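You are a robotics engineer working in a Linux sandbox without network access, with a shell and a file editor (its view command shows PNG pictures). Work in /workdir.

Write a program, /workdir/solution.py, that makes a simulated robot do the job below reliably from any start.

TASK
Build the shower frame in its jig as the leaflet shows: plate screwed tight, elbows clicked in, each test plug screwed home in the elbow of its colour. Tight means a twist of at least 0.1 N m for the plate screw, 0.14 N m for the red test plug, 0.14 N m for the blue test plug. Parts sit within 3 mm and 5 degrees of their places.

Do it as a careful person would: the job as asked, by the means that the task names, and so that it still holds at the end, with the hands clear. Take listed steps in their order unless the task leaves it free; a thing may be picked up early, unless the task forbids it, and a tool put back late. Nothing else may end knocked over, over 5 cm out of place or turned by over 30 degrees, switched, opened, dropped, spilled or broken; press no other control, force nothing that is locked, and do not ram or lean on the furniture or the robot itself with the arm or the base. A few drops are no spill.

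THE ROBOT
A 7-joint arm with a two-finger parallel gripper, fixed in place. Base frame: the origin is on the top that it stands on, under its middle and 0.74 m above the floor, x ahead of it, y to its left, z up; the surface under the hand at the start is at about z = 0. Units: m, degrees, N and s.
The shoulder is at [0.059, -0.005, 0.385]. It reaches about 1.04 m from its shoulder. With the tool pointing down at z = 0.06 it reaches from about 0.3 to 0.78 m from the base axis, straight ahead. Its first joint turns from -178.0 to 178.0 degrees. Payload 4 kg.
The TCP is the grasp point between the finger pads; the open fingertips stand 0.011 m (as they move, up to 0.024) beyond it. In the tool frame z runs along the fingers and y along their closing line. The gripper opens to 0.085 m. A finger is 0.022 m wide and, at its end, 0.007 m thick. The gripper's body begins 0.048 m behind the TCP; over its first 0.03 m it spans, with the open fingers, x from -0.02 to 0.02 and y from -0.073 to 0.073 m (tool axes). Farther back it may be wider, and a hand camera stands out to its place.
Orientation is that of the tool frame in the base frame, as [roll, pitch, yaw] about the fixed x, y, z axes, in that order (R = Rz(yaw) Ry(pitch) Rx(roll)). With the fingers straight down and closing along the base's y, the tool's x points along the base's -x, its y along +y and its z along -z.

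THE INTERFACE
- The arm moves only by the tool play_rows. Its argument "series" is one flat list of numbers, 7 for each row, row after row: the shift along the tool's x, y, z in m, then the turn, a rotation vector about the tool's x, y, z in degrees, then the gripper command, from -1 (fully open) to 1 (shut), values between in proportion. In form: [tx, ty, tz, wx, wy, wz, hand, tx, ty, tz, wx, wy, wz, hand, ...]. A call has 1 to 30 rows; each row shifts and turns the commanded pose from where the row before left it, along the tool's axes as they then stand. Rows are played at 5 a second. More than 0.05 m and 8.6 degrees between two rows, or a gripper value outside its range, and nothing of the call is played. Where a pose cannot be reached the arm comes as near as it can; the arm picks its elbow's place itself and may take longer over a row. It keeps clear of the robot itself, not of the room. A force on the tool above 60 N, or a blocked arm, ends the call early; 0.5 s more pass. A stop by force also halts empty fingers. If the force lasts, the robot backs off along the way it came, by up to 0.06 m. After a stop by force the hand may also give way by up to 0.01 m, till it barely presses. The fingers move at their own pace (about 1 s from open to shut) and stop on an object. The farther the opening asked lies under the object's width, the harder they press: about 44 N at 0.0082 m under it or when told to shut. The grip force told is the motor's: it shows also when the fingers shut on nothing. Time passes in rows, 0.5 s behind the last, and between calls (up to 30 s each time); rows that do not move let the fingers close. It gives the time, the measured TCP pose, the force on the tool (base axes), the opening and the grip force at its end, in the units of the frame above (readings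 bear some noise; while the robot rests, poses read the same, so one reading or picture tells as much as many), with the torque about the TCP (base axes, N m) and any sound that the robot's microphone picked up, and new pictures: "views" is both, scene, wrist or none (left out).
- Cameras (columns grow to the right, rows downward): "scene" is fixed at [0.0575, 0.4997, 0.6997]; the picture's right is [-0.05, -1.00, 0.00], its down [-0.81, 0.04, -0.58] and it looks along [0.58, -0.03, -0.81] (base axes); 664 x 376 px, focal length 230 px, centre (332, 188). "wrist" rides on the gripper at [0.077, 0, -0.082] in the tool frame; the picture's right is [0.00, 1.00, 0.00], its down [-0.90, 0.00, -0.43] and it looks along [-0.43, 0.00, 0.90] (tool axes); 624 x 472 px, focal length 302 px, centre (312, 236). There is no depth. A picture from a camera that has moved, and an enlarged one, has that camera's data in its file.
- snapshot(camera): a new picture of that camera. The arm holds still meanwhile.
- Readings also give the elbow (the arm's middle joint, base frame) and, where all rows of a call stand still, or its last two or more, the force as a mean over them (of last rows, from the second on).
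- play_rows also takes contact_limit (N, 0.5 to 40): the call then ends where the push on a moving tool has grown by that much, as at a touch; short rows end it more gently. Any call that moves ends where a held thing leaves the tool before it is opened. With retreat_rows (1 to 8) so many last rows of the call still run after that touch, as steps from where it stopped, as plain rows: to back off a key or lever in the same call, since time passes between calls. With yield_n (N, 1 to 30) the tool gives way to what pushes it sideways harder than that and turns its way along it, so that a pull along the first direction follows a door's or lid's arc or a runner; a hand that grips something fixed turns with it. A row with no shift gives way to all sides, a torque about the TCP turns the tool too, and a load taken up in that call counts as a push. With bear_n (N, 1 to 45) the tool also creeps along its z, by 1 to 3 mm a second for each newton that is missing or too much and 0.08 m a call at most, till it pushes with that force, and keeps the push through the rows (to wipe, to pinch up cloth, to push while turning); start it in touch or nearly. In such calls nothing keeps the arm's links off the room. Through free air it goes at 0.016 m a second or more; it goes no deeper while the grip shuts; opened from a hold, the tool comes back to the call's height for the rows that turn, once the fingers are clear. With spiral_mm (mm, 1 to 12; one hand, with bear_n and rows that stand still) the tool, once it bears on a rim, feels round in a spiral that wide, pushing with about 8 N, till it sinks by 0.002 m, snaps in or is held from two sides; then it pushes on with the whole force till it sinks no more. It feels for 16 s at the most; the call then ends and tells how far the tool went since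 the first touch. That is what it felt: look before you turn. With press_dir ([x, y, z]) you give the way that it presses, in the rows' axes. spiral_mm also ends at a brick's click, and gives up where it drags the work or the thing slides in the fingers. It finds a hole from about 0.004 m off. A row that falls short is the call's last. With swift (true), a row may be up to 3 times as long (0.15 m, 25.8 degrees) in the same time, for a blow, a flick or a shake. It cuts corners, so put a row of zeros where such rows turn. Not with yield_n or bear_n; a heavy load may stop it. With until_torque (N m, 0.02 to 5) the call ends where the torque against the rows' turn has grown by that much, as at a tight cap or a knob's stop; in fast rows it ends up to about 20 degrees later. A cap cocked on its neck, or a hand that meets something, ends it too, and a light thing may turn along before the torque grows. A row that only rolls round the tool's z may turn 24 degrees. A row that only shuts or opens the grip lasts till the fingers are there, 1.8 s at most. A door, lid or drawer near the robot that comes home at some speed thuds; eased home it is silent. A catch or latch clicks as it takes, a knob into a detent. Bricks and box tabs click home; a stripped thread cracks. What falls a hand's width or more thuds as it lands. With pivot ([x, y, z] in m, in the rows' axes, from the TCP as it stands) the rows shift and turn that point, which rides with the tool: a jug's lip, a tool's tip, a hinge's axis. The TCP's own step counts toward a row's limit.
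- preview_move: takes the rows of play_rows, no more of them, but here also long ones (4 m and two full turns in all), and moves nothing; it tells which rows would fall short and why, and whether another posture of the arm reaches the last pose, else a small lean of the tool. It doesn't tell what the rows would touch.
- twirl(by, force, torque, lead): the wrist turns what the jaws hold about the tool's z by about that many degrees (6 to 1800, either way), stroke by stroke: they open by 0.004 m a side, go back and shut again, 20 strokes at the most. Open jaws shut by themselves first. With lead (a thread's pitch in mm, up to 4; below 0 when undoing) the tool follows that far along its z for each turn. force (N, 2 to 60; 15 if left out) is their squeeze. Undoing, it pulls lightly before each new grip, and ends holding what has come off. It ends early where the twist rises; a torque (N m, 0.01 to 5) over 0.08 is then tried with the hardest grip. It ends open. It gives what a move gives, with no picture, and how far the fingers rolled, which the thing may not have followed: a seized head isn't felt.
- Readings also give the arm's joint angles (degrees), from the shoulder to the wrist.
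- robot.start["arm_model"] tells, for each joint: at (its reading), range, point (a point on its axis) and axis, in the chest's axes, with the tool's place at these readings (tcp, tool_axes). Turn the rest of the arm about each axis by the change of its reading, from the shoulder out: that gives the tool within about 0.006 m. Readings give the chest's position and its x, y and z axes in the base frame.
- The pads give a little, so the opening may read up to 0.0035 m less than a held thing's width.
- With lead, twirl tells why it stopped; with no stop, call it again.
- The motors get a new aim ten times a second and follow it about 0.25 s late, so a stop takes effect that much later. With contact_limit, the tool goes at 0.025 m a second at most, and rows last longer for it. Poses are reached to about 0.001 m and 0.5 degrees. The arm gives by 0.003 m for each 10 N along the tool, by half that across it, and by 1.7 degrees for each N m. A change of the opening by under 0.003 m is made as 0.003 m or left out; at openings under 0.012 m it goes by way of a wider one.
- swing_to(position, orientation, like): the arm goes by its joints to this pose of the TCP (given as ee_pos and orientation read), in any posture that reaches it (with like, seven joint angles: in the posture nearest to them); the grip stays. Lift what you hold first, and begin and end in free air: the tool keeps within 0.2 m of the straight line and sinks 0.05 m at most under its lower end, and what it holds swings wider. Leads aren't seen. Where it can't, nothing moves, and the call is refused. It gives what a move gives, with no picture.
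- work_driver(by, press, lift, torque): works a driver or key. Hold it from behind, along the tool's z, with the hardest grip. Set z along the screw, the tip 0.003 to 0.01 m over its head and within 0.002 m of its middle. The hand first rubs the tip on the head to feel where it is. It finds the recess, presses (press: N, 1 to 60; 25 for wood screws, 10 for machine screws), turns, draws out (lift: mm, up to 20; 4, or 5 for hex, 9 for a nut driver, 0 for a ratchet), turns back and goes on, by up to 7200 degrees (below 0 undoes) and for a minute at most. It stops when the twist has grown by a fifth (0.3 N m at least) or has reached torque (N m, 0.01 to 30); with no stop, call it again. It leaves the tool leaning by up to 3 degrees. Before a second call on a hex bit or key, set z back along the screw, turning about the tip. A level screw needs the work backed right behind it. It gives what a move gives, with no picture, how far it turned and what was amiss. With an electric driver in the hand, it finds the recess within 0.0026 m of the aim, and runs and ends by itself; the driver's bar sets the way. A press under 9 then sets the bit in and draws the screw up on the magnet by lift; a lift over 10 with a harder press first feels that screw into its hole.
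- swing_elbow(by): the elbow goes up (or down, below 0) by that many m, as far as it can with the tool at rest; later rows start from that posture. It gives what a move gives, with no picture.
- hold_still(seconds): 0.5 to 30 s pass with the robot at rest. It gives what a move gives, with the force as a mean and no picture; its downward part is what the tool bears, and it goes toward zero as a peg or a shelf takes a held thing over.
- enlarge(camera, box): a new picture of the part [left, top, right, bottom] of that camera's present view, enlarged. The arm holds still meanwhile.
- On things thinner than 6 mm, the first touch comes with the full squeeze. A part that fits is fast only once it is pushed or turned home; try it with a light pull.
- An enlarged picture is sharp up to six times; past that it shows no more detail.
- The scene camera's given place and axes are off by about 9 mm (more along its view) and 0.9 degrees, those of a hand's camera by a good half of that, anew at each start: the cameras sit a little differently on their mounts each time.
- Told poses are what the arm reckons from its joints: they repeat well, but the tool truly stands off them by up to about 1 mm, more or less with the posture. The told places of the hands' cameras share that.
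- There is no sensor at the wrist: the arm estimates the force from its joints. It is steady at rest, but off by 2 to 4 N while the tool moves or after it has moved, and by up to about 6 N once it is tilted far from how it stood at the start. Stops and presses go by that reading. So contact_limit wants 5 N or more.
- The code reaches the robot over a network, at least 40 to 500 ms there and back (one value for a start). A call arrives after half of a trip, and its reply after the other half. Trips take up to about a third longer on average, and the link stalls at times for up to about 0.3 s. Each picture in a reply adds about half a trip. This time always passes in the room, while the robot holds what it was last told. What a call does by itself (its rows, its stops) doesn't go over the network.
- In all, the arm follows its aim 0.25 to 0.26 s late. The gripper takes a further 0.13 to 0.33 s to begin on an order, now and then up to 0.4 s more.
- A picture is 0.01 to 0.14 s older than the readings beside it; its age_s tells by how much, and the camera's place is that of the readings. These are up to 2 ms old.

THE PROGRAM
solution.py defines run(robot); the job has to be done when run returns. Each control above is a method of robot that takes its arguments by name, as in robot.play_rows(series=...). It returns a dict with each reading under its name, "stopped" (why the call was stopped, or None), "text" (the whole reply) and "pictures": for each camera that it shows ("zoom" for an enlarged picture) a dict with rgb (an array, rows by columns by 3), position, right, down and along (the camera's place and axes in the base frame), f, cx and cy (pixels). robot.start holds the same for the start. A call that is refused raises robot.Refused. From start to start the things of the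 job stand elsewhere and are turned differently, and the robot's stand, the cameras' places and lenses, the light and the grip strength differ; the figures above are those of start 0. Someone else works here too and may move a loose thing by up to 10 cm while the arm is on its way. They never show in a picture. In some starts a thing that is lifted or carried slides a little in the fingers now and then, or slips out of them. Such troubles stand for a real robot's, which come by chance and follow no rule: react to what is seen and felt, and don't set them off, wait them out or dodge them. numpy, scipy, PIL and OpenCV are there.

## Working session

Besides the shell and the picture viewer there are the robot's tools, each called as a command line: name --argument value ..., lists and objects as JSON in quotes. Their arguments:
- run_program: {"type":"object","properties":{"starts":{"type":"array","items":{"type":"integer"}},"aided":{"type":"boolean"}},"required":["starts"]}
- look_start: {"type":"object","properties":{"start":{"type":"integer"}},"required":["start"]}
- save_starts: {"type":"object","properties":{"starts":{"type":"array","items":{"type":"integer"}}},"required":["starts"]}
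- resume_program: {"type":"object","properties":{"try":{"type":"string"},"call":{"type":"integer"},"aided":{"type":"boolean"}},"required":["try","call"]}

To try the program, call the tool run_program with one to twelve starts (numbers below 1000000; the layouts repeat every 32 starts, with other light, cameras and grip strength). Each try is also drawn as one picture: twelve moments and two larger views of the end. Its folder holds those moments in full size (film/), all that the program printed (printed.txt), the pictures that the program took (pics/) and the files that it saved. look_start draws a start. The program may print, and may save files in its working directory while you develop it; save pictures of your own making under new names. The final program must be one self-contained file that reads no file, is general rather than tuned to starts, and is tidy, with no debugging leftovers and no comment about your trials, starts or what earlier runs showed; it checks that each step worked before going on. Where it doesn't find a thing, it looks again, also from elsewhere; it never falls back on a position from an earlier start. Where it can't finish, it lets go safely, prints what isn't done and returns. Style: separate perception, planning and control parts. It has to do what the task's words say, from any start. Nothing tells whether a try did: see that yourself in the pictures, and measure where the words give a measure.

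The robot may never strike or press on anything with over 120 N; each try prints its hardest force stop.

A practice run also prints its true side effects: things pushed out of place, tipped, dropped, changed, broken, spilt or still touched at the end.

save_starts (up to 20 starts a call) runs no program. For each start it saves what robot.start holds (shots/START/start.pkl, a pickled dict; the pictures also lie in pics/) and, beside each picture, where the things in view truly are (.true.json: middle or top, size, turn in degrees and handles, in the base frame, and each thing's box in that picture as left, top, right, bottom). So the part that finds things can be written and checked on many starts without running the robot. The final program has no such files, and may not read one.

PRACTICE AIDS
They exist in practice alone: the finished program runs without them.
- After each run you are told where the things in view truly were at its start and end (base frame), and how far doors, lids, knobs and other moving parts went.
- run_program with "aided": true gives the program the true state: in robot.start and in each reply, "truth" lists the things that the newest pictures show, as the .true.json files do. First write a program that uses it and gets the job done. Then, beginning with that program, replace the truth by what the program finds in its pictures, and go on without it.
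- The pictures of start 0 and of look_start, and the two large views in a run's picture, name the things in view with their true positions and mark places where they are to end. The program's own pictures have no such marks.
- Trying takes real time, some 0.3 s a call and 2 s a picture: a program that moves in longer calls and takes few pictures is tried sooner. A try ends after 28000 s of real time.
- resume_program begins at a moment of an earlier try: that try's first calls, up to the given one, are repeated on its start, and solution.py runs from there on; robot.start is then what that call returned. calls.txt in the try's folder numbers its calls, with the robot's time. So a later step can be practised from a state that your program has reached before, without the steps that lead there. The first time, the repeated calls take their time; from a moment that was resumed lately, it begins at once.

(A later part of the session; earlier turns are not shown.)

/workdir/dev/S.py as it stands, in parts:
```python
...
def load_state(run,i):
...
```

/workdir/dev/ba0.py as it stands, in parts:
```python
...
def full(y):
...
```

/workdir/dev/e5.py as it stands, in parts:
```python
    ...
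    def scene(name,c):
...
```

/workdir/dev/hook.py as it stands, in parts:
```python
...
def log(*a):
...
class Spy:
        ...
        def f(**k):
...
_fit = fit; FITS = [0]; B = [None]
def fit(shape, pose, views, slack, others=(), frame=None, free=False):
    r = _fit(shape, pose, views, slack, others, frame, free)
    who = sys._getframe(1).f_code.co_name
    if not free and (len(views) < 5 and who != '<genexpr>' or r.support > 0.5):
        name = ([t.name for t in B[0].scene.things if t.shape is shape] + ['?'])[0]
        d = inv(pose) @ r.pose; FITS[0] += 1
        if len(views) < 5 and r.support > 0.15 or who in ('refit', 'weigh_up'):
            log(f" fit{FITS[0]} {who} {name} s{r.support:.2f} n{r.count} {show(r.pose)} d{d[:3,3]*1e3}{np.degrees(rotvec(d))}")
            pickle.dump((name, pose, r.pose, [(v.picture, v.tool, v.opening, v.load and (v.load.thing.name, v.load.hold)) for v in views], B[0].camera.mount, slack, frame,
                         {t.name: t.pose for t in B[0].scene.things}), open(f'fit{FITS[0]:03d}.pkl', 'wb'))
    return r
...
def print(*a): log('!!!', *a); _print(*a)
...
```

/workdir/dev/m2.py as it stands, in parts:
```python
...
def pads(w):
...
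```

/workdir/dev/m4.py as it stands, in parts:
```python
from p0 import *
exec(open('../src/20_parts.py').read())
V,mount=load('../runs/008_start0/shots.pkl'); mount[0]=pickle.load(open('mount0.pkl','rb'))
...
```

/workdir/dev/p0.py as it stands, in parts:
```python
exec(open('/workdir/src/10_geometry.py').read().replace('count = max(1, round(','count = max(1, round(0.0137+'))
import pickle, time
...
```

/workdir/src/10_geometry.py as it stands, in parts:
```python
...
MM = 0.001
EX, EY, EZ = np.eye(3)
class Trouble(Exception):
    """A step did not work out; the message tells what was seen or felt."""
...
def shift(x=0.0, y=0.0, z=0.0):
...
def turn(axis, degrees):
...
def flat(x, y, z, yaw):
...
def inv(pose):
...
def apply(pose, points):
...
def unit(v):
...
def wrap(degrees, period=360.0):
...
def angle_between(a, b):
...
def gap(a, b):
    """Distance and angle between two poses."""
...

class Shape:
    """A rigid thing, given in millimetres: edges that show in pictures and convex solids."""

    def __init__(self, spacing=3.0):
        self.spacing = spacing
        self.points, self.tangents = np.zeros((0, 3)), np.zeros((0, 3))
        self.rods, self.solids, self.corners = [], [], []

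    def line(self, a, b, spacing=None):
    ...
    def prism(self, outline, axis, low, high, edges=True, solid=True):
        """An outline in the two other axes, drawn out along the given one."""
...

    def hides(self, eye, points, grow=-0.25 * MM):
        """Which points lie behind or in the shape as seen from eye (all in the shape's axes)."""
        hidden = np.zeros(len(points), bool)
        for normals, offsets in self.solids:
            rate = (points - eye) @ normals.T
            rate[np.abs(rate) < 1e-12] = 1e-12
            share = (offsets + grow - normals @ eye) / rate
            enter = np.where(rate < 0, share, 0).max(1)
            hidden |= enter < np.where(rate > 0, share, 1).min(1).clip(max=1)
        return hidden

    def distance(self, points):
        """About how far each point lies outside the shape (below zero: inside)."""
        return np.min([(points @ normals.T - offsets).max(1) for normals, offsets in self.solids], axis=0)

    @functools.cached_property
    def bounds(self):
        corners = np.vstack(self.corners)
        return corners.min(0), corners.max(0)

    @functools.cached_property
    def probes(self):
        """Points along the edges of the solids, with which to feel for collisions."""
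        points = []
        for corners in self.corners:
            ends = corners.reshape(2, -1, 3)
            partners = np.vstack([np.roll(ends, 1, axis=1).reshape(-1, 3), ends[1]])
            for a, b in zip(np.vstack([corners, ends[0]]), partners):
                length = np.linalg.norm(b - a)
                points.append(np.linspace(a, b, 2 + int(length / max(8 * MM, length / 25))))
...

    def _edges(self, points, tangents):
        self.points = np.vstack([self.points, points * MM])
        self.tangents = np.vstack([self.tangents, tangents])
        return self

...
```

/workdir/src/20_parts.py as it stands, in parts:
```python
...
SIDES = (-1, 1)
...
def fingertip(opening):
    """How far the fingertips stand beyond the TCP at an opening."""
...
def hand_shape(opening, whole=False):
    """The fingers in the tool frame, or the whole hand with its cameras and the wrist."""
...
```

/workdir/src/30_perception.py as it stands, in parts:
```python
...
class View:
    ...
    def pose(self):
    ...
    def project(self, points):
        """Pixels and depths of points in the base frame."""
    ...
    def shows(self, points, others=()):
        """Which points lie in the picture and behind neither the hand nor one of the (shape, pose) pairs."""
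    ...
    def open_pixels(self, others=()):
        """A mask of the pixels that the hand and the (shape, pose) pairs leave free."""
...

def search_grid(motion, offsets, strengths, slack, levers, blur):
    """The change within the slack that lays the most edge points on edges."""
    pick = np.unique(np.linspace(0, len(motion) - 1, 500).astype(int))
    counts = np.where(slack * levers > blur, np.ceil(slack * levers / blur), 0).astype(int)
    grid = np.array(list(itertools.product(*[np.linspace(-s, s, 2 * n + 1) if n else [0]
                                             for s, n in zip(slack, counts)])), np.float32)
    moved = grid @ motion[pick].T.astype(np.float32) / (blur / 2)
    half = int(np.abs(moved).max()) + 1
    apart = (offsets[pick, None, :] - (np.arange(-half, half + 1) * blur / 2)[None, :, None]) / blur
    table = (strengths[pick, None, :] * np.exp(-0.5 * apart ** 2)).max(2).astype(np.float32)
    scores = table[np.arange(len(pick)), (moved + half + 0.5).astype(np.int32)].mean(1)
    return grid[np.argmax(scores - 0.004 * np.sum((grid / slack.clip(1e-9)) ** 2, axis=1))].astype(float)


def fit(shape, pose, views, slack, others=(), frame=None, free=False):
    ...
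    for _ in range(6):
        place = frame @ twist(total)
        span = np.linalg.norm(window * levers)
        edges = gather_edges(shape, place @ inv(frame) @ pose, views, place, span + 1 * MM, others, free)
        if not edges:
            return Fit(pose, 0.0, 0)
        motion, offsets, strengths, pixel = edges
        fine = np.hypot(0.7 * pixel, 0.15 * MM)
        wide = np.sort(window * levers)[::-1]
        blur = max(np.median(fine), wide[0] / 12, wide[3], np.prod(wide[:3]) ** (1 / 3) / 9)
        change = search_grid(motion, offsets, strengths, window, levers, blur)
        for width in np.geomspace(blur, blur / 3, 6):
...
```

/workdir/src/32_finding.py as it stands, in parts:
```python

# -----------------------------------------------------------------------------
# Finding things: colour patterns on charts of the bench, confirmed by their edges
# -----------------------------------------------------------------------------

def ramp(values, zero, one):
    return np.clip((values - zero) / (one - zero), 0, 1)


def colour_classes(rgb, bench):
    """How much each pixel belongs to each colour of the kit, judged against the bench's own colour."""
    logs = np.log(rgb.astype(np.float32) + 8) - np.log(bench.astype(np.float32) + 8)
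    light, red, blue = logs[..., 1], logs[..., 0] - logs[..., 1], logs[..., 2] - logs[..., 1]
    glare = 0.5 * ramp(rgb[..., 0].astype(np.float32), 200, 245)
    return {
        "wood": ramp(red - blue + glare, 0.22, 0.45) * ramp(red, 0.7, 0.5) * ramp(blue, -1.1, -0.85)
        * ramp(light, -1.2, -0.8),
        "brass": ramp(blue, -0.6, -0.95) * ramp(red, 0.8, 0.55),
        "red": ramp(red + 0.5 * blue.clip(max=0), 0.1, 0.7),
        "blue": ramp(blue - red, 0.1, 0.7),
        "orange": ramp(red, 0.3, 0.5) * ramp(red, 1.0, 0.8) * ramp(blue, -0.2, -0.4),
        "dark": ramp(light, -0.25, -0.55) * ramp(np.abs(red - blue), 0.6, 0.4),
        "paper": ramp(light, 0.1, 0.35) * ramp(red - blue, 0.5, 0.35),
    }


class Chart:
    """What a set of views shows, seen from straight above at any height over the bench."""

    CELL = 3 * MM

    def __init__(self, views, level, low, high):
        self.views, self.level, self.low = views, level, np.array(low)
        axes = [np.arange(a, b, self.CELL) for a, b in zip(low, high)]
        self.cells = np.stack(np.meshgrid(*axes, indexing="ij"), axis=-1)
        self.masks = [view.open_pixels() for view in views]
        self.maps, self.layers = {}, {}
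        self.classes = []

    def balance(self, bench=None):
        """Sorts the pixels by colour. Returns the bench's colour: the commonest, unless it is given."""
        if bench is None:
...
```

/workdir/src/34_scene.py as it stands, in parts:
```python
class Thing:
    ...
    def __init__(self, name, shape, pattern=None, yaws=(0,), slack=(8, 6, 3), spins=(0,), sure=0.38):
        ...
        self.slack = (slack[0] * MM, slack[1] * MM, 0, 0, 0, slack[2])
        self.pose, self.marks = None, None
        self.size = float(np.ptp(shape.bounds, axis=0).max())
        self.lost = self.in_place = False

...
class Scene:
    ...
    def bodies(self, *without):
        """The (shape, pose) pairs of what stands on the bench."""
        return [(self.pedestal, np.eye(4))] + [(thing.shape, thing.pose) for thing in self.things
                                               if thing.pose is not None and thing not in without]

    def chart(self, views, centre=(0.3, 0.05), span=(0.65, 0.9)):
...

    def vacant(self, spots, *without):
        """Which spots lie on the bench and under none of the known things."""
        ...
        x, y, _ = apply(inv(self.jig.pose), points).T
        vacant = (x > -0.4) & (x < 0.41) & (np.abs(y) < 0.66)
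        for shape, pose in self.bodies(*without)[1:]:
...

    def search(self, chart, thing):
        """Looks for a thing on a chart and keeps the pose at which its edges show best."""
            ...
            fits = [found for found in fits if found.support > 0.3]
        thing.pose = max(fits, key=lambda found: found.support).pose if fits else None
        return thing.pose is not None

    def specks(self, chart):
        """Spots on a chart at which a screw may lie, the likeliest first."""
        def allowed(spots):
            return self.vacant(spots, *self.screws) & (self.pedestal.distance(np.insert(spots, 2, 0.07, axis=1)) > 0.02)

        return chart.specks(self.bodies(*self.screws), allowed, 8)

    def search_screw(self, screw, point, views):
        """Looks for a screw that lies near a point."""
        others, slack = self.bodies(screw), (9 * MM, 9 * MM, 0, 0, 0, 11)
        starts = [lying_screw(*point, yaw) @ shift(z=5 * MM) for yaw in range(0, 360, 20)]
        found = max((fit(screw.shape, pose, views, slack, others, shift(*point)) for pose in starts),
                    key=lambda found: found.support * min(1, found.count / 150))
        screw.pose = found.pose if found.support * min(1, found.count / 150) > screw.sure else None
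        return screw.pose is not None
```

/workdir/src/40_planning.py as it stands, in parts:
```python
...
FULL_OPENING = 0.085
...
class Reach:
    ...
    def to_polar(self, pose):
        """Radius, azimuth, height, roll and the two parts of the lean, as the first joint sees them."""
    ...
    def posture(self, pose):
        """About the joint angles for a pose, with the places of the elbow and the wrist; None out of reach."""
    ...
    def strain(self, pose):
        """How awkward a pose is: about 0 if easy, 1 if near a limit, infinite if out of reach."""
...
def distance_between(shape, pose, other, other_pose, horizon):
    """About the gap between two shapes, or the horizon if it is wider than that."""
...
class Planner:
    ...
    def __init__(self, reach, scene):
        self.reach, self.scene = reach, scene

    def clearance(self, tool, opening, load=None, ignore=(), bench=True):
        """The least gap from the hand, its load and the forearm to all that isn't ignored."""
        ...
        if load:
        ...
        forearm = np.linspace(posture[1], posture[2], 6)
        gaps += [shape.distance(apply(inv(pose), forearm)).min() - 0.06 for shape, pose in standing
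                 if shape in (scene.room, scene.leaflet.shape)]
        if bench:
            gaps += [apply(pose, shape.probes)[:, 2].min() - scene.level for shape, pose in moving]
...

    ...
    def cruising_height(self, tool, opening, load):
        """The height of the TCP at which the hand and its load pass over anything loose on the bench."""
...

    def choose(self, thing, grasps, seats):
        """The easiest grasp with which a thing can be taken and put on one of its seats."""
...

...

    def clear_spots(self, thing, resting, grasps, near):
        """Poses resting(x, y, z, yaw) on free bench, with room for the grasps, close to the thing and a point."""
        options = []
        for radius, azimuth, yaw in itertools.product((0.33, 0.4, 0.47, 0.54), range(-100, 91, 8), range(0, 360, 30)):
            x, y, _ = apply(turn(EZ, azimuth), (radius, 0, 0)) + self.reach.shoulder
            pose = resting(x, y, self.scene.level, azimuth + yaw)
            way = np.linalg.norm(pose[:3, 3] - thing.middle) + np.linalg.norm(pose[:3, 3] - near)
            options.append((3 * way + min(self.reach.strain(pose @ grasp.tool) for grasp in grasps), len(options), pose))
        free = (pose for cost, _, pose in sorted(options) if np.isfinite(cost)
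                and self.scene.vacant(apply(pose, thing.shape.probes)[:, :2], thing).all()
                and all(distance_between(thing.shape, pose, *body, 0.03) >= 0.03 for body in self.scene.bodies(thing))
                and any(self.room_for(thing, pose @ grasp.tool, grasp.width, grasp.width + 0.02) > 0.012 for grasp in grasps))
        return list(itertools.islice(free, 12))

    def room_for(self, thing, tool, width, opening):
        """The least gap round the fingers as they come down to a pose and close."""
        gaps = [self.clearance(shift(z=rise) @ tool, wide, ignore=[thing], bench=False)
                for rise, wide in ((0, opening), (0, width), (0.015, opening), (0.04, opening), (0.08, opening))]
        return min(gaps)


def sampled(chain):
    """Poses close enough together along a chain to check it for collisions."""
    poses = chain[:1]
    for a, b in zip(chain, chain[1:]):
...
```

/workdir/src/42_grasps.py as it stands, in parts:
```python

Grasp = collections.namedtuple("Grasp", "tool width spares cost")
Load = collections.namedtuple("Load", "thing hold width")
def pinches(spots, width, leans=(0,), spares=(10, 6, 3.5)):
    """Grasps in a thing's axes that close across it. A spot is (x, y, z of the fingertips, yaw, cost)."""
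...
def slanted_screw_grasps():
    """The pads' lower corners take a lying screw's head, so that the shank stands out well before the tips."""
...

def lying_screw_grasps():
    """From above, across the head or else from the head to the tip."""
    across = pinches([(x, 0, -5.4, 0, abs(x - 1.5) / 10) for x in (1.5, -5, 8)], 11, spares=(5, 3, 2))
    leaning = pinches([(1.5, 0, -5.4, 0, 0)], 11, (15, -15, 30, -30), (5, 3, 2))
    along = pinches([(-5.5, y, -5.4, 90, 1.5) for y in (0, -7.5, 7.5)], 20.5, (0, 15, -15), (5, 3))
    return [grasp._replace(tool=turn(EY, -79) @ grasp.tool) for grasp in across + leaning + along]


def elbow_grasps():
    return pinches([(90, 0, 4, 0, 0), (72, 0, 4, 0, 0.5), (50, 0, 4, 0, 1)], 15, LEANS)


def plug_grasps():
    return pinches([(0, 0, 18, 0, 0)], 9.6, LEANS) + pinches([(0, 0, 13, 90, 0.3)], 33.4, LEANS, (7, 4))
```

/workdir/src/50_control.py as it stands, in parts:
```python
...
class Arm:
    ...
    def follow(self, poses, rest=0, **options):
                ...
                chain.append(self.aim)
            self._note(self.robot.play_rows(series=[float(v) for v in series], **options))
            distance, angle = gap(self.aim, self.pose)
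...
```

View /workdir/runs/033_start105/film.png

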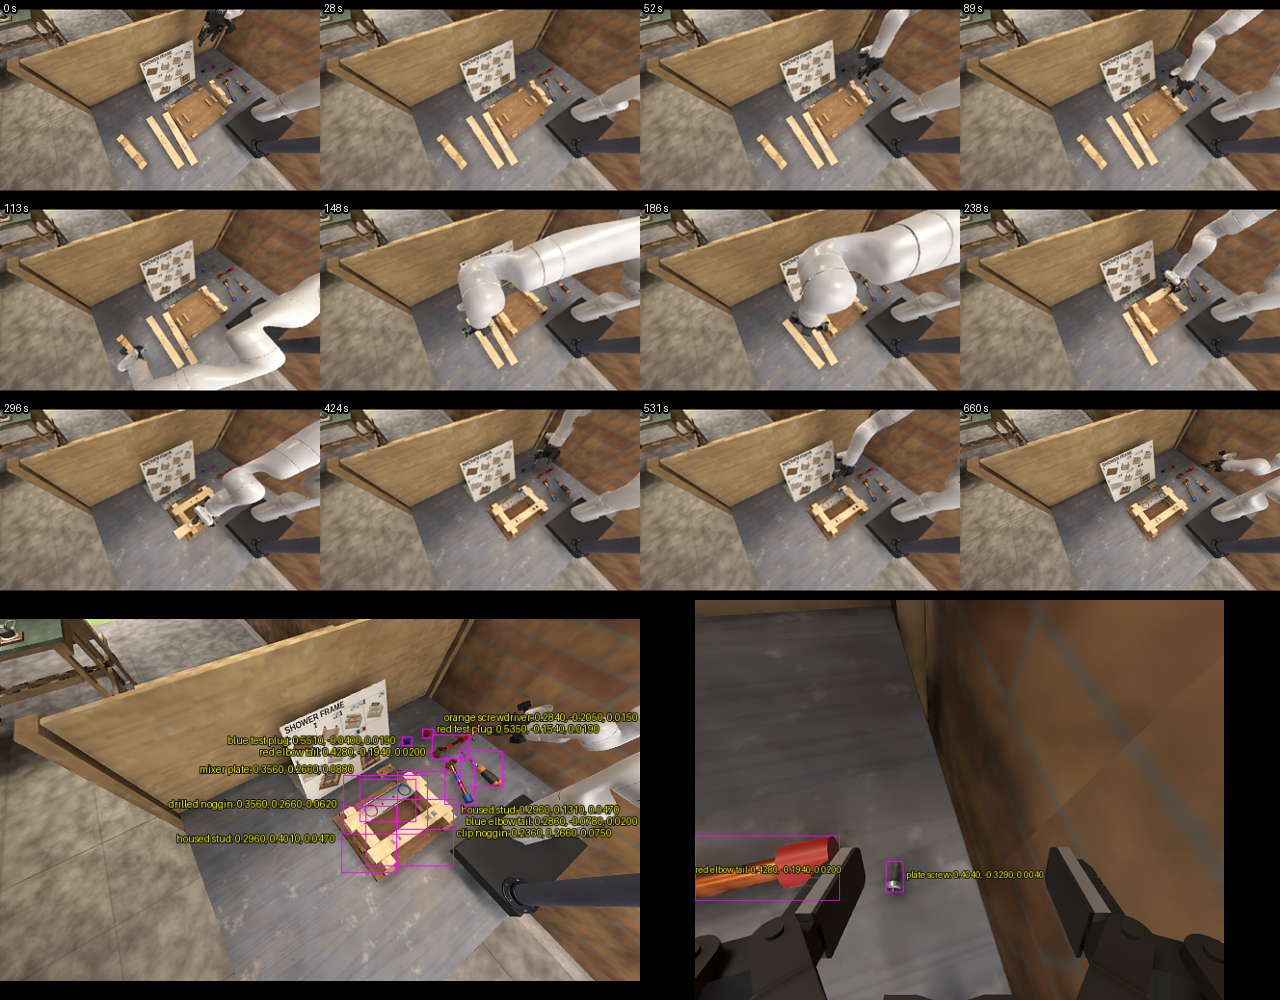

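```bash
cd /workdir; for r in 103 105 107; do echo "## $r"; grep -B5 -A1 "has left the fingers" runs/033_start$r/log.txt | sed 's/ T\[.*ez[0-9.]*//; s/play_rows/p/; s/, /,/g; s/stopped in row/stop/' | cut -c1-170; grep -A28 "has left the fingers" runs/033_start$r/log.txt | grep "truth\|found" | head -2 | cut -c1-200; done; echo "## 111"; dev/L 033_start111 4 5 | head -48 | cut -c1-150 | grep -v "p [1-5]  t"; grep -m1 "leant" runs/033_start105/log.txt | cut -c150-600
```

```text
## 103
  #483 p 1  t1020.8 [203.9,-199.1,29.3] [180.0,12.0,1.5] F[-0.3,-0.4,0.0]
  #484 p 5  t1022.6 [204.1,-199.1,40.6] [180.0,12.1,1.5] F[0.3,-0.7,-3.0]
 fit142 weigh_up red elbow s0.78 n245 (290.9 -197.0 11.4 y-178.59 t0.3) d[-0.23  0.11  0.39][ 0.27  0.04 -0.06]
 fit143 weigh_up red elbow s0.82 n245 (290.9 -197.0 11.5 y-178.60 t0.3) d[-0.01  0.01  0.06][ 0.04  0.02 -0.01]
  #486 p 30  t1025.6 [204.2,-198.8,111.1] [179.9,11.8,1.5] F[-1.1,-0.4,-0.8] stop 4: the held thing left the tool; the commanded pose is now the measured one
!!! red elbow clicked in: the red elbow has left the fingers
  #487 p 1  t1027.3 [204.4,-198.9,111.2] [180.0,12.0,1.5] F[-0.7,-0.1,-0.6]
  truth red elbow tail [0.209, -0.199, 0.02] -89.0 t0; blue elbow tail [0.275, -0.126, 0.02] -90.0 t0;
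 found (289.8 -197.2 -0.4 y-179.08 t0.0)
## 105
  #78 p 1  t162.1 [261.9,579.5,29.2] [-179.9,0.1,2.2] F[0.5,-0.2,1.6]
  #79 p 5  t164.0 [262.1,579.2,40.6] [-179.9,0.1,2.2] F[0.6,-0.8,-1.1]
 fit43 weigh_up drilled noggin s0.96 n214 (261.5 579.2 11.8 y1.98 t0.1) d[-0.23 -0.24  0.13][0.01 0.14 0.07]
 fit44 weigh_up drilled noggin s0.97 n214 (261.5 579.2 11.8 y1.98 t0.1) d[0.01 0.01 0.01][ 0.  0. -0.]
  #81 p 24  t166.8 [263.9,576.4,115.2] [179.6,-0.1,2.7] F[1.6,-0.6,0.3] stop 6: the held thing left the tool; the commanded pose is now the measured one
!!! drilled noggin on the studs: the drilled noggin has left the fingers
  #82 p 1  t168.9 [263.9,576.6,115.3] [179.6,-0.1,2.7] F[1.5,-0.4,0.2]
  truth drilled noggin [0.257, 0.595, 0.016] 8.0 t0; clip noggin [0.23, 0.488, 0.029] -5.0 t0;
 found (257.1 595.0 0.5 y8.31 t0.0)
## 107
  #514 p 1  t1046.2 [263.1,-144.8,29.0] [179.9,11.7,-0.1] F[0.9,0.2,-0.2]
  #515 p 5  t1048.1 [263.2,-145.1,40.8] [180.0,11.8,-0.1] F[-0.5,0.0,-3.3]
 fit151 weigh_up blue elbow s0.77 n214 (350.3 -145.6 11.6 y179.77 t0.3) d[-0.21  0.32  0.35][ 0.43  0.05 -0.14]
 fit152 weigh_up blue elbow s0.82 n213 (350.3 -145.7 11.7 y179.75 t0.4) d[-0.1   0.05  0.17][ 0.09  0.04 -0.02]
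  #517 p 30  t1050.9 [263.0,-144.6,142.6] [-180.0,11.6,-0.1] F[1.1,2.0,-2.6] stop 6: the held thing left the tool; the commanded pose is now the measured one
!!! blue elbow clicked in: the blue elbow has left the fingers
  #518 p 1  t1052.3 [263.2,-144.6,142.8] [-180.0,11.6,-0.1] F[0.4,1.6,-1.7]
  truth red elbow tail [0.275, 0.24, 0.101] -90.0 t0; blue elbow tail [0.266, -0.149, 0.02] -88.0 t0;
 found (347.1 -146.6 0.3 y-178.17 t0.0)
## 111
=== 4 clip noggin on the studs (call 93,cpu 53)
  #94 p 16  t190.5 [150.3,308.3,176.2] [-179.9,35.9,176.1] F[3.4,-0.3,-1.0] w85.3 g0
 fit47 refit clip noggin s0.84 n562 (314.1 298.0 1.1 y-3.80 t0.0) d[-0.34 -0.04  1.49][0.   0.   0.01]
  #97 swing_elbow 0 {'by': 0.054113902343030484} t194.7 [150.5,308.2,175.9] [-179.9,35.9,176.1] F[0.9,0.3,-1.6] w65.2 g0
  #98 p 12  t198.2 [306.5,298.5,90.5] [-180.0,36.1,176.2] F[0.6,1.0,-0.1] w65.2 g0
 fit48 refit clip noggin s0.83 n367 (314.1 298.0 0.7 y-3.76 t0.0) d[ 0.05  0.06 -0.46][0.   0.   0.04]
  #101 p 15 {cl9} t204.0 [307.2,299.0,29.6] [-180.0,36.1,176.2] F[1.0,1.1,0.9] w65.2 g0
 fit49 weigh_up clip noggin s0.78 n74 (314.7 297.9 12.6 y-3.92 t0.1) d[ 0.57  0.28 -0.15][-0.05 -0.05 -0.06]
 fit50 weigh_up clip noggin s0.82 n74 (314.9 297.8 13.0 y-3.90 t0.3) d[ 0.24 -0.11  0.43][-0.14 -0.24  0.02]
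  #105 p 30  t215.7 [237.4,10.7,141.3] [179.7,36.1,90.1] F[3.1,-0.1,-3.7] w44.8 g47
  #107 p 10  t219.1 [236.3,163.3,150.0] [179.6,35.5,89.9] F[3.3,-0.9,-3.7] w44.8 g48
  #109 p 8  t222.1 [236.5,73.3,120.2] [179.7,35.6,89.9] F[2.4,1.8,-4.5] w44.8 g47
 fit51 weigh_up clip noggin s0.52 n150 (236.4 64.3 90.4 y-89.97 t2.6) d[ 1.4   0.03 -1.  ][ 0.05 -2.82 -0.05]
 fit52 weigh_up clip noggin s0.72 n146 (236.6 65.2 87.8 y-89.94 t0.9) d[-1.    0.15 -2.49][0.1  1.71 0.03]
 fit53 refit second stud s0.75 n134 (296.2 -68.9 15.3 y-0.17 t0.0) d[-0.51  0.15  0.07][ 0.    0.   -0.12]
 fit54 refit first stud s0.00 n0 (296.5 200.6 15.3 y0.14 t0.0) d[0. 0. 0.][0. 0. 0.]
  #112 p 21 {cl10} t229.0 [236.4,73.6,80.8] [-179.8,35.2,90.2] F[2.2,0.3,-0.7] w44.8 g47 stopped in row 20: contact
  #113 p 8  t231.3 [236.5,73.0,113.6] [-180.0,34.5,90.1] F[2.5,0.6,-5.3] w44.8 g47
  #114 p 21 {cl10} t236.6 [236.1,72.3,81.0] [-180.0,35.0,90.1] F[3.2,0.7,-3.2] w44.8 g47 stopped in row 20: contact
  #115 p 8  t239.0 [236.7,73.9,113.5] [-179.9,34.9,90.1] F[2.5,0.9,-4.4] w44.8 g47
  #116 p 21 {cl10} t243.7 [236.6,73.5,80.7] [-179.9,34.9,89.9] F[2.8,0.6,-1.5] w44.8 g47 stopped in row 20: contact
  #117 p 8  t246.4 [237.0,72.6,113.9] [-179.9,34.8,89.9] F[1.8,0.2,-3.8] w44.8 g47
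  #118 p 21 {cl10} t251.4 [236.4,72.4,80.8] [-179.9,34.4,89.9] F[2.8,0.6,-4.7] w44.8 g47 stopped in row 21: contact
  #119 p 8  t253.8 [235.8,74.5,113.6] [179.8,34.7,89.7] F[3.3,0.3,-3.5] w44.8 g47
  #120 p 21 {cl10} t258.7 [236.1,73.6,80.9] [179.8,34.8,89.7] F[3.6,-3.1,-2.2] w44.8 g48 stopped in row 21: contact
  #121 p 8  t261.3 [235.7,73.9,113.2] [179.8,34.7,89.7] F[1.5,-0.3,-5.3] w44.8 g48
  #123 p 21 {cl10} t267.7 [235.9,73.0,80.6] [180.0,34.9,89.8] F[1.8,-0.3,-3.0] w44.8 g48 stopped in row 20: contact
  #124 p 8  t270.1 [236.6,72.1,114.3] [180.0,34.9,89.8] F[1.2,1.3,-3.5] w44.8 g47
  #125 p 21 {cl10} t275.0 [236.5,71.5,80.5] [180.0,35.0,90.0] F[1.7,0.1,-2.4] w44.8 g47 stopped in row 21: contact
  #126 p 8  t277.7 [236.2,75.3,113.7] [-179.8,34.5,90.1] F[1.6,0.5,-4.6] w44.8 g48
  #127 p 21 {cl10} t281.0 [235.8,75.0,96.6] [-179.9,34.9,90.1] F[2.1,0.4,-1.7] w44.8 g47 stopped in row 13: contact
!!! clip noggin on the studs: the clip noggin stays 18 mm over its seat
  #128 p 30  t289.1 [190.7,307.5,52.0] [-179.9,34.6,8.1] F[1.4,-0.6,-2.2] w44.8 g46
  #130 p 11 {cl7} t292.0 [190.0,307.4,48.5] [180.0,34.8,8.1] F[2.0,-0.5,-2.8] w44.8 g46 stopped in row 5: contact
  #132 p 6  t295.3 [191.1,306.6,98.2] [180.0,34.8,8.1] F[2.2,-1.5,-3.7] w55.2 g0
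  #134 p 12  t300.1 [346.1,329.2,190.8] [179.8,36.2,7.8] F[0.8,-1.4,-0.9] w85.3 g0
 fit55 refit clip noggin s0.44 n557 (185.2 306.9 10.5 y-172.04 t0.1) d[-2.83 -0.14 -5.57][-0.    0.   -0.12]
  #137 p 12  t305.4 [192.4,308.0,100.8] [179.8,36.0,8.0] F[0.9,0.2,-0.3] w65.2 g0
29] ez0.54 the upper arm leant on something, up to 32 N hardest press of base, trunk or arm so far: 32 N
```

```bash
cd /workdir/dev && python - <<'E'
from S import *
st,sc,pl=load_state('033_start100',99)
s=sc.screws[0]; stand=sc.stand; R=pl.reach
seats=[stand.pose @ flat(x * MM, 0, 28 * MM, yaw) for x in (-22, 22) for yaw in range(0, 360, 15)]
g,seat,op=pl.choose(s,slanted_screw_grasps(),seats)
tool=s.pose@g.tool
print(tool[:3,3],R.to_polar(tool),R.posture(tool),R.strain(tool))
mount=st['mount']; distance=0.15+0.5*s.size
for scale in (1,1.15,.9,1.4):
    spot=shift(*(s.middle - apply(tool, mount[:3, 3] + scale * distance * turn(EY, -22)[:3, 2]))) @ tool
    print(spot[:3,3],R.strain(spot),pl.clearance(spot,0.085),R.posture(spot) and R.posture(spot)[0])
    for h in (0.1,0.13,0.16,0.2): 
        p=shift(z=h-spot[2,3])@spot; print('   ',h,R.strain(p),pl.clearance(p,0.085),R.posture(p) and R.posture(p)[0])
print(pl.cruising_height(spot,0.085,None))
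E
cd ..; dev/L 033_start105 6 | grep -B22 -A3 "found no way to take" | grep -v "p [0-9]*  t" | cut -c1-170 | head -30
```

```text
[ 0.49 -0.31  0.02] [  0.53 -36.02   0.02   0.19   0.16 -50.  ] (array([-36.17,  71.52,   0.  , 128.65,   0.28, -70.17,   0.12]), array([ 0.38, -0.24,  0.52]), array([ 0.29, -0.17,  0.22])) 0.0
[ 0.45 -0.28  0.04] 0.4208813169725382 0.011791804504939642 [-36.3   72.68   0.   137.95   0.37 -80.62   0.24]
    0.1 inf -inf None
    0.13 inf -inf None
    0.16 inf -inf None
    0.2 inf -inf None
[ 0.44 -0.28  0.06] 0.9461549464185168 0.02 [-36.33  70.1    0.   141.62   0.38 -81.72   0.26]
    0.1 inf -inf None
    0.13 inf -inf None
    0.16 inf -inf None
    0.2 inf -inf None
[ 0.45 -0.29  0.03] 0.06275263349748375 0.008732851534043844 [-36.29  74.34   0.   135.44   0.36 -79.78   0.23]
    0.1 0.9021275827803906 0.02 [-36.29  60.76   0.   141.31   0.37 -72.07   0.18]
    0.13 inf -inf None
    0.16 inf -inf None
    0.2 inf -inf None
[ 0.42 -0.26  0.1 ] inf -inf None
    0.1 inf -inf None
    0.13 inf -inf None
    0.16 inf -inf None
    0.2 inf -inf None
0.09952288264845559
=== 6 first plate screw in its insert (call 167,cpu 91)
 hunt first plate screw False
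 fit77 <genexpr> first plate screw s0.56 n309 (455.6 -46.0 6.8 y137.42 t79.0) d[-0.31 -0.24 -1.61][-17.1    0.     3.32]
 fit78 <genexpr> first plate screw s0.56 n309 (455.6 -46.1 6.8 y137.50 t79.0) d[-0.37 -1.31 -1.89][ 2.45  0.   -0.48]
 found (455.6 -46.0 6.8 y137.42 t79.0)
 fit79 refit screw stand s0.88 n201 (480.3 140.0 -0.4 y90.05 t0.0) d[-0.02 -0.11 -0.84][0.   0.   0.07]
 fit80 refit first plate screw s0.66 n262 (455.7 -46.7 5.6 y138.54 t79.0) d[ 1.06  0.42 -0.72][-1.1   0.    0.21]
!!! first plate screw in its insert: found no way to take the first plate screw
 hunt first plate screw (455.7 -46.7 5.6 y138.54 t79.0)
```

```bash
cd /workdir && cp -r src /tmp/src_033 && cat > dev/ed.py <<'E'
class F:
    def __init__(s,p): s.p='/workdir/'+p; s.t=open(s.p).read()
    def rep(s,a,b):
        assert s.t.count(a)==1,(s.t.count(a),a); s.t=s.t.replace(a,b); return s
    def sub(s,a,b,new):
        i=s.t.index(a); j=s.t.index(b,i) if b else len(s.t); s.t=s.t[:i]+new+s.t[j:]; return s
    def __enter__(s): return s
    def __exit__(s,*a):
        if a[0] is None: open(s.p,'w').write(s.t)
E
cd dev && python - <<'E'
from ed import F
with F('src/10_geometry.py') as f:
    f.sub("    def hides(","    def distance(",'''    def entry(self, eye, rays, grow=0.0):
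        """How many times its length each ray from eye runs till it enters the shape (all in the shape's axes)."""
        nearest = np.full(len(rays), np.inf)
        for normals, offsets in self.solids:
            rate = rays @ normals.T
            rate[np.abs(rate) < 1e-12] = 1e-12
            share = (offsets + grow - normals @ eye) / rate
            enter, leave = np.where(rate < 0, share, 0).max(1), np.where(rate > 0, share, np.inf).min(1)
            nearest = np.where(enter < leave, np.minimum(nearest, enter), nearest)
        return nearest

    def hides(self, eye, points, grow=-0.25 * MM):
        """Which points lie behind or in the shape as seen from eye."""
        return self.entry(eye, points - eye, grow) < 1

''')
    f.rep('''    def _edges(self''','''    @functools.cached_property
    def filling(self):
        """A few hundred points spread evenly through the shape."""
        points = np.random.default_rng(0).uniform(*self.bounds, (20000, 3))
        return points[self.distance(points) < -0.6 * MM][:300]

    def _edges(self''')
    f.rep('''class Shape:''','''def stood_on(up):
    """The least turn that brings a direction to point straight up."""
    axis = np.cross(up, EZ)
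    return turn(unit(axis) if np.linalg.norm(axis) > 1e-6 else EX, angle_between(up, EZ))


def way_out(tool):
    """The steepest direction in which open fingers can leave what lies between them."""
    return unit(EZ - tool[:3, 1] * tool[2, 1])


class Shape:''')
with F('src/20_parts.py') as f:
    f.sub("        rib = [","        links =",'''        for rib in ([(6, 3.5), (11.3, 6), (13.2, 14), (13.2, 46), (6, 46)], [(6, 17), (12, 17), (28, 46), (6, 46)]):
            shape.prism([(s * (half + y), tip - z) for y, z in rib], 0, -8, 8, edges=False)
''')
with F('src/30_perception.py') as f:
    f.rep("def fit(shape, pose, views, slack, others=(), frame=None, free=False):","def fit(shape, pose, views, slack, others=(), frame=None, free=False, effort=9000):")
    f.sub("        wide = np.sort(","        change = search_grid",'''        blur = max(np.median(fine), (window * levers).max() / 12)
        while np.prod(2 * grid_steps(window * levers, blur) + 1) > effort:
            blur *= 1.1
''')
    f.rep("    counts = np.where(slack * levers > blur, np.ceil(slack * levers / blur), 0).astype(int)\n","    counts = grid_steps(slack * levers, blur)\n")
    f.rep("def search_grid(",'''def grid_steps(spans, blur):
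    return np.where(spans > blur, np.ceil(spans / blur), 0).astype(int)


def search_grid(''')
    f.rep("pick = np.unique(np.linspace(0, len(motion) - 1, 500).astype(int))\n    counts = grid_steps(slack * levers, blur)\n","counts = grid_steps(slack * levers, blur)\n    pick = np.unique(np.linspace(0, len(motion) - 1, 500 if np.prod(2 * counts + 1) < 10000 else 250).astype(int))\n")
open('/workdir/src/33_tumbled.py','w').write('''

# -----------------------------------------------------------------------------
# Finding a thing that has tumbled: the room that its colours fill in all views
# -----------------------------------------------------------------------------

COLOUR_TABLE = (18, 56, 48)


def colour_cells(rgb):
    """The cell of a coarse table of colours that each pixel falls in."""
    red, green, blue = np.moveaxis(np.log(rgb.astype(np.float32) + 8), -1, 0)
    parts = (green - 2) * 5, (red - green) * 16 + 20, (blue - green) * 16 + 24
    return np.ravel_multi_index([part.astype(int) for part in parts], COLOUR_TABLE, mode="clip")


def palette(cells):
    """How common each cell of the table of colours is among some pixels."""
    counts = np.bincount(cells, minlength=np.prod(COLOUR_TABLE)).reshape(COLOUR_TABLE)
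    return ndimage.gaussian_filter(counts / max(len(cells), 1), (1.5, 1, 1)).ravel() + 1e-6


def palette_of(shape, pose, views, others):
    points, cells = apply(pose, shape.filling), []
    for view in views:
        columns, rows = view.project(points[view.shows(points, others)])[0].round().astype(int).T
        cells.append(colour_cells(view.rgb[rows, columns]))
    return palette(np.concatenate(cells))


def backdrop(view, bodies, level, step):
    """For every step-th pixel, which body it should show (-1: the bench) and how deep that lies."""
    rows, columns = np.mgrid[:view.size[1]:step, :view.size[0]:step]
    rays, eye = view.rays(np.c_[columns.ravel(), rows.ravel()]) @ view.pose[:3, :3].T, view.pose[:3, 3]
    label, depth = np.full(len(rays), -1), (level - eye[2]) / rays[:, 2].clip(max=-1e-3)
    for number, (shape, pose) in enumerate(bodies):
        entry = shape.entry(apply(inv(pose), eye), rays @ pose[:3, :3])
        label[entry < depth] = number
        depth = np.minimum(depth, entry)
    return label.reshape(rows.shape), depth.reshape(rows.shape) * (view.open_pixels()[::step, ::step] > 0)


class Hull:
    """For each cell of the room round a point, how well the views agree that a thing's colours fill it."""

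    CELL, STEP = 4 * MM, 3

    def __init__(self, views, colours, bodies, level, centre, span):
        self.low = np.r_[np.subtract(centre, span), level - 2 * self.CELL]
        counts = np.r_[[round(2 * span / self.CELL)] * 2, 44]
        self.cells = self.low + (np.indices(counts).reshape(3, -1).T + 0.5) * self.CELL
        backdrops = [backdrop(view, bodies, level, self.STEP) for view in views]
        seen = np.array([colour_cells(view.rgb[::self.STEP, ::self.STEP]) for view in views])
        labels, depths = (np.array(part) for part in zip(*backdrops))
        votes = np.zeros(seen.shape, np.float32)
        for label in np.unique(labels):
            here = (labels == label) & (depths > 0)
            votes[here] = np.log(colours / palette(seen[here]))[seen[here]].clip(-4, 1.5) / 1.5
        total, count = 0, 0
        for view, vote, depth in zip(views, votes, depths):
            pixels, distance = view.project(self.cells)
            at = pixels[:, ::-1].T / self.STEP
            free = distance < ndimage.map_coordinates(depth, at, order=0) + self.CELL
            total, count = total + ndimage.map_coordinates(vote, at, order=1) * free, count + free
        self.fill = total / np.maximum(count, 2) - 0.3 * (count < 2)
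        self.fill[self.cells[:, 2] < level] = -3
        for shape, pose in bodies:
            local = apply(inv(pose), self.cells)
            inside = np.all((local > shape.bounds[0]) & (local < shape.bounds[1]), axis=1)
            inside[inside] = shape.distance(local[inside]) < -MM
            self.fill[inside] = -3
        self.counts = counts

    def score(self, points, rotations, middles):
        """How well a cloud of points fits at many poses; what lies lower counts a little more."""
        placed = points @ rotations.transpose(0, 2, 1) + middles[:, None]
        index = np.moveaxis(((placed - self.low) / self.CELL).astype(np.int32), -1, 0)
        return self.fill[np.ravel_multi_index(index, self.counts, mode="clip")].mean(1) - 4 * middles[:, 2]

    def poses(self, shape):
        """A likely pose for each side that the shape may lie on, and for each of these the other way round."""
        random, middle = np.random.default_rng(0), shape.filling.mean(0)
        points = shape.filling - middle
        sizes = np.array([np.delete(points, axis, 1).std(0).max() for axis in range(3)])
        smooth = ndimage.gaussian_filter(self.fill.reshape(self.counts).clip(-1), 1.5).ravel()
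        likely = self.cells[np.argsort(-smooth)[:int(np.prod(np.ptp(shape.bounds, axis=0)) / self.CELL ** 3) + 300]]
        for up in (EZ, EY, -EY, -EZ) + (EX, -EX) * bool(sizes.max() < 2 * sizes.min()):
            headings = random.uniform(-180, 180, 12000)
            rotations = Rotation.from_euler("z", headings[:, None], degrees=True).as_matrix() @ stood_on(up)[:3, :3]
            middles = random.choice(likely, len(headings)) + random.normal(0, 6 * MM, (len(headings), 3))
            scores = self.score(points[:80], rotations, middles)
            for side in SIDES:
                best = np.argmax(scores - 9 * (side * wrap(headings - headings[scores.argmax()] + 90) < 0))
                rotation, place = rotations[best], middles[best]
                for spread in np.geomspace(8 * MM, 1.5 * MM, 16):
                    steps = random.normal(0, spread, (200, 6)) * (random.random((200, 6)) < 0.5)
                    steps[0] = 0
                    turned = rotation @ Rotation.from_rotvec(0.4 * steps[:, 3:] / sizes).as_matrix()
                    best = self.score(points, turned, place + steps[:, :3]).argmax()
                    rotation, place = turned[best], place + steps[best, :3]
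                pose = shift(*(place - rotation @ middle))
                pose[:3, :3] = rotation
                yield pose
''')
with F('src/34_scene.py') as f:
    f.rep("self.pose, self.marks = None, None","self.pose = self.marks = self.colours = None")
    f.rep("self.lost = self.in_place = False","self.lost = self.riding = False")
    f.rep("if thing.pose is not None and thing not in without]","if thing.pose is not None and not thing.riding and thing not in without]")
    f.rep('''        thing.pose = max(fits, key=lambda found: found.support).pose if fits else None
        return thing.pose is not None
''','''        thing.pose = max(fits, key=lambda found: found.support).pose if fits else None
        if thing.pose is not None and thing.colours is None:
            thing.colours = palette_of(thing.shape, thing.pose, chart.views, others)
        return thing.pose is not None

    def search_anyhow(self, views, thing, centre, span):
        """Looks round a point for a thing that may lie on any side, and on top of other things."""
        others, middle = self.bodies(thing), thing.shape.filling.mean(0)
        turns = np.minimum(20, np.degrees(8 * MM / np.linalg.norm(np.cross(np.eye(3)[:, None], thing.shape.probes - middle), axis=2).max(1)))

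        def settled(pose, scale, effort=9000):
            slack = scale * np.r_[8 * MM, 8 * MM, 8 * MM, turns]
            return fit(thing.shape, pose, views, slack, others, pose @ shift(*middle), effort=effort)

        def merit(found):
            return found.support * min(1, found.count / 200)

        fits = []
        if self.search(self.chart(views, centre, (span + 0.1, span + 0.1)), thing):
            fits.append(settled(thing.pose, 0.1))
        if thing.colours is not None and not (fits and merit(fits[0]) > 0.7):
            hull = Hull(views, thing.colours, others, self.level, centre, span)
            rough = sorted((settled(pose, 1, 120000) for pose in hull.poses(thing.shape)), key=merit)[-3:]
            fits += [settled(settled(found.pose, 0.6, 120000).pose, 0.2) for found in rough]
        best = max(fits, key=merit, default=None)
        thing.pose = best.pose if best and merit(best) > thing.sure + 0.1 else None
        return thing.pose is not None
''')
with F('src/40_planning.py') as f:
    f.rep('''        self.reach, self.scene = reach, scene
''','''        self.reach, self.scene = reach, scene
        self.failed = []
''')
    f.sub("        gaps += [shape.distance(apply(inv(pose), forearm))","        if bench:",'''        gaps += [(shape.distance(apply(inv(pose), forearm)) - np.linspace(swing, 0.06, 6)).min() for shape, pose in standing
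                 for other, swing in ((scene.room, 0.12), (scene.leaflet.shape, 0.06)) if shape is other]
''')
    f.sub("    def choose(","    def clear_spots(",'''    def effort(self, tool):
        """How awkward it is to work at a pose and to rise from it; more so where the like has failed before."""
        failures = sum(gap(tool, other)[0] < 8 * MM and np.abs(np.diag(inv(other) @ tool)[:3]).min() > 0.985
                       for other in self.failed)
        return max(self.reach.strain(tool), 0.5 * self.reach.strain(shift(z=0.06) @ tool)) + 2 * failures

    def choose(self, thing, grasps, seats, limit=np.inf):
        """The easiest grasp with which a thing can be taken and put on one of its seats: (grasp, seat, opening)."""
        options = []
        for grasp in grasps:
            cost = grasp.cost + self.effort(thing.pose @ grasp.tool)
            if cost < limit:
                options += [(cost + self.effort(seat @ grasp.tool), len(options) + i, grasp, seat)
                            for i, seat in enumerate(seats)]
        best, rooms = None, {}
        for cost, _, grasp, seat in sorted(options):
            if cost >= limit:
                break
            for spare in grasp.spares:
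                opening = min(grasp.width + 2 * spare, FULL_OPENING)
                if (id(grasp), spare) not in rooms:
                    rooms[id(grasp), spare] = self.room_for(thing, thing.pose @ grasp.tool, grasp.width, opening)
                room = rooms[id(grasp), spare]
                if room > 0.7 * MM:
                    room = min(room, self.room_for(thing, seat @ grasp.tool, grasp.width, min(opening, grasp.width + 8 * MM)))
                total = cost + 3 * ramp(min(room, spare), 5 * MM, 0) ** 2
                if room > 0.7 * MM and total < limit:
                    best, limit = (grasp, seat, opening), total
        return best

    def righting(self, thing, tool, width):
        """How to let a thing go so that it ends on its foot, if the hand allows: a cost and its pose over z = 0."""
        hand = apply(tool, hand_shape(round(min(width + 10 * MM, FULL_OPENING), 3), True).probes)
        ups, back = [thing.pose[2, :3]], -tool[:3, 2]
        if thing not in self.scene.screws:
            across = unit(EZ - back * back[2]) if abs(back[2]) < 0.98 else tool[:3, 1]
            ups = [np.cos(angle) * back + np.sin(angle) * across
                   for angle in np.linspace(0, np.radians(angle_between(back, EZ)), 19) if angle < np.radians(80)]
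        options = []
        for up in ups:
            foot = (thing.shape.probes @ up).min()
            fall = max(0, foot - (hand @ up).min())
            cost = angle_between(up, EZ) / 25 * (len(ups) > 1) + fall / 0.015 + (angle_between(up, back) / 70) ** 2
            options.append((cost, len(options), shift(z=fall - foot) @ stood_on(up)))
        return min(options)[::2]

    def way_to_clear(self, thing, grasps):
        """A grasp with which a badly lying thing can be taken to free bench, and the places for it there."""
        options = []
        for grasp in grasps:
            tool = thing.pose @ grasp.tool
            if tool[2, 2] < -0.5 and np.isfinite(self.effort(tool)):
                cost, resting = self.righting(thing, grasp.tool, grasp.width)
                options.append((cost + grasp.cost + self.effort(tool) + 2 * (1 + tool[2, 2]), len(options), grasp, resting))
        for _, _, grasp, resting in sorted(options):
            tool = thing.pose @ grasp.tool
            for spare in grasp.spares:
                opening = min(grasp.width + 2 * spare, FULL_OPENING)
                if self.straddles(thing, tool, grasp.width, opening) and self.room_for(thing, tool, grasp.width, opening) > 2 * MM:
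                    grasp = grasp._replace(spares=[spare])
                    spots = self.clear_spots(thing, resting, [grasp], thing.middle)
                    if spots:
                        return grasp, spots
                    break
        raise Trouble(f"found no way to take the {thing.name}")

    def straddles(self, thing, tool, width, opening):
        """Whether the hand gets round a thing and closes on it with nothing but the pads."""
        return all(distance_between(hand_shape(round(wide, 3), True), shift(*rise * way_out(tool)) @ tool,
                                    thing.shape, thing.pose, 5 * MM) > MM
                   for rise, wide in ((0, width + 4 * MM), (0, opening), (0.012, opening), (0.03, opening)))

''')
    f.sub("    def clear_spots(","def sampled(",'''    def clear_spots(self, thing, resting, grasps, near):
        """Places on free bench for a thing in its resting pose, with room for the grasps, close to it and a point."""
        options, resting = [], shift(*-apply(resting, thing.shape.filling.mean(0))[:2]) @ resting
        for radius, azimuth, yaw in itertools.product((0.33, 0.4, 0.47, 0.54), range(-70, 91, 8), range(0, 360, 30)):
            x, y, _ = apply(turn(EZ, azimuth), (radius, 0, 0)) + self.reach.shoulder
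            pose = flat(x, y, self.scene.level, azimuth + yaw) @ resting
            way = np.linalg.norm(pose[:3, 3] - thing.middle) + np.linalg.norm(pose[:3, 3] - near)
            options.append((2 * way + min(self.effort(pose @ grasp.tool) for grasp in grasps), len(options), pose))
        free = (pose for cost, _, pose in sorted(options) if np.isfinite(cost)
                and self.scene.vacant(apply(pose, thing.shape.probes)[:, :2], thing, margin=0.08).all()
                and all(distance_between(thing.shape, pose, *body, 0.035) >= 0.035 for body in self.scene.bodies(thing))
                and any(self.room_for(thing, pose @ grasp.tool, grasp.width, min(grasp.width + 0.02, FULL_OPENING)) > 0.015
                        for grasp in grasps))
        return list(itertools.islice(free, 12))

    def room_for(self, thing, tool, width, opening):
        """The least gap round the fingers as they come down to a pose and close."""
        if apply(tool, hand_shape(round(width, 3), True).probes)[:, 2].min() < self.scene.level - 2.5 * MM:
            return -np.inf
        return min(self.clearance(shift(*rise * way_out(tool)) @ tool, wide, ignore=[thing], bench=False)
                   for rise, wide in ((0, opening), (0, width), (0.015, opening), (0.04, opening), (0.08, opening)))


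''')
with F('src/34_scene.py') as f:
    f.rep("def vacant(self, spots, *without):","def vacant(self, spots, *without, margin=0.0):")
    f.rep("vacant = (x > -0.4) & (x < 0.41) & (np.abs(y) < 0.66)","vacant = (x > margin - 0.4) & (x < 0.41 - margin) & (np.abs(y) < 0.66 - margin)")
with F('src/42_grasps.py') as f:
    f.rep('''Grasp = collections.namedtuple("Grasp", "tool width spares cost")''','''Grasp = collections.namedtuple("Grasp", "tool width spares cost rough", defaults=[False])''')
    f.sub("def lying_screw_grasps","def elbow_grasps",'''def lying_screw_grasps():
    """From above: across the head, or else roughly, closing in any direction on whatever comes between the pads."""
    grasps = pinches([(x, 0, -5.4, 0, abs(x - 1.5) / 10) for x in (1.5, -5, 8)], 11, (0, 15, -15, 30, -30), (5, 3, 2))
    for yaw, aside in itertools.product(range(15, 180, 15), (0, -3, 3, -6, 6, -9, 9)):
        sine, cosine = np.sin(np.radians(yaw)), np.cos(np.radians(yaw))
        outline = np.array([(4, 4), (4, -4), (0, 5.4), (0, -5.4), (-16, 2.5), (-16, -2.5)]) @ (-sine, cosine)
        along, across = np.mean([outline.min(), outline.max()]), aside - 4 * cosine
        spot = across * cosine - along * sine, across * sine + along * cosine, -5.4, yaw, 1.5 + (aside / 8) ** 2
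        grasps += [grasp._replace(rough=True) for grasp in pinches([spot], np.ptp(outline), (0, 20, -20), (4, 2))]
    return [grasp._replace(tool=turn(EY, -79) @ grasp.tool) for grasp in grasps]


''')
    f.t+='''

def all_round(centre, axis, width, depths, cost=0.0):
    """Grasps that close along an axis through a centre, from all sides, the fingertips at depths beyond it."""
    frame = shift(*np.multiply(centre, MM)) @ inv(stood_on(np.array(axis, float))) @ turn(EX, 90)
    return [Grasp(frame @ turn(EY, side) @ shift(z=depth * MM - fingertip(width * MM)), width * MM,
                  (8 * MM, 4 * MM), cost + (depths[0] - depth) / 12) for side in range(0, 360, 15) for depth in depths
            for frame in (frame, frame @ turn(EX, 180))]


def tumbled_grasps(name):
    """Grasps for a part that may lie on any side."""
    def round_part(centre, axis, width, depths, cost=0.0):
        return [grasp for angle in range(0, 180, 20)
                for grasp in all_round(centre, turn(axis, angle)[:3, :3] @ EY, width, depths, cost)]

    if "stud" in name:
        return (all_round((0, 0, 31), EY, 38, (4, -6, -16)) + all_round((0, 0, 31.5), EZ, 63, (8, 0, -7))
                + [grasp for y in (0, -8, 8) for grasp in all_round((0, y, 55), EX, 72, (-2, -5), 0.5)])
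    if "noggin" in name:
        return [grasp for x in (0, -25, 25) for axis, width in ((EY, 45), (EZ, 32))
                for grasp in all_round((x, 0, 16), axis, width, (6, -1, -7), abs(x) / 25)]
    if "plate" in name:
        return (all_round((0, 0, 10), EY, 52, (6, 0))
                + [grasp for y in (-24.9, 24.9) for grasp in all_round((0, y, 11), EY, 2.2, (6, 2), 0.5)])
    if "elbow" in name:
        return ([grasp for x in (90, 60, 120) for grasp in round_part((x, 0, 14), EX, 15, (8, 4), abs(x - 90) / 40)]
                + round_part((0, 0, 30), EZ, 27.6, (6, 0), 1.5))
    return (all_round((0, 0, 28), EY, 9.6, (8, 2)) + all_round((0, 0, 27), EX, 33.4, (8, 2))
            + round_part((0, 0, 14.4), EZ, 32, (8, 3), 0.5))
'''
E
grep -n "in_place" ../src/*.py ../dev/hook.py ../dev/S.py | cut -c1-120
```

```text
../dev/hook.py:56:              things=[(t.name, t.pose, t.in_place) for t in b.scene.things], studs=[t.name for t in b.
../dev/hook.py:71:        for n, p, ip in st['things']: by[n].pose, by[n].in_place = p, ip
../dev/S.py:38:    for n,p,ip in st['things']: by[n].pose,by[n].in_place=p,ip
```

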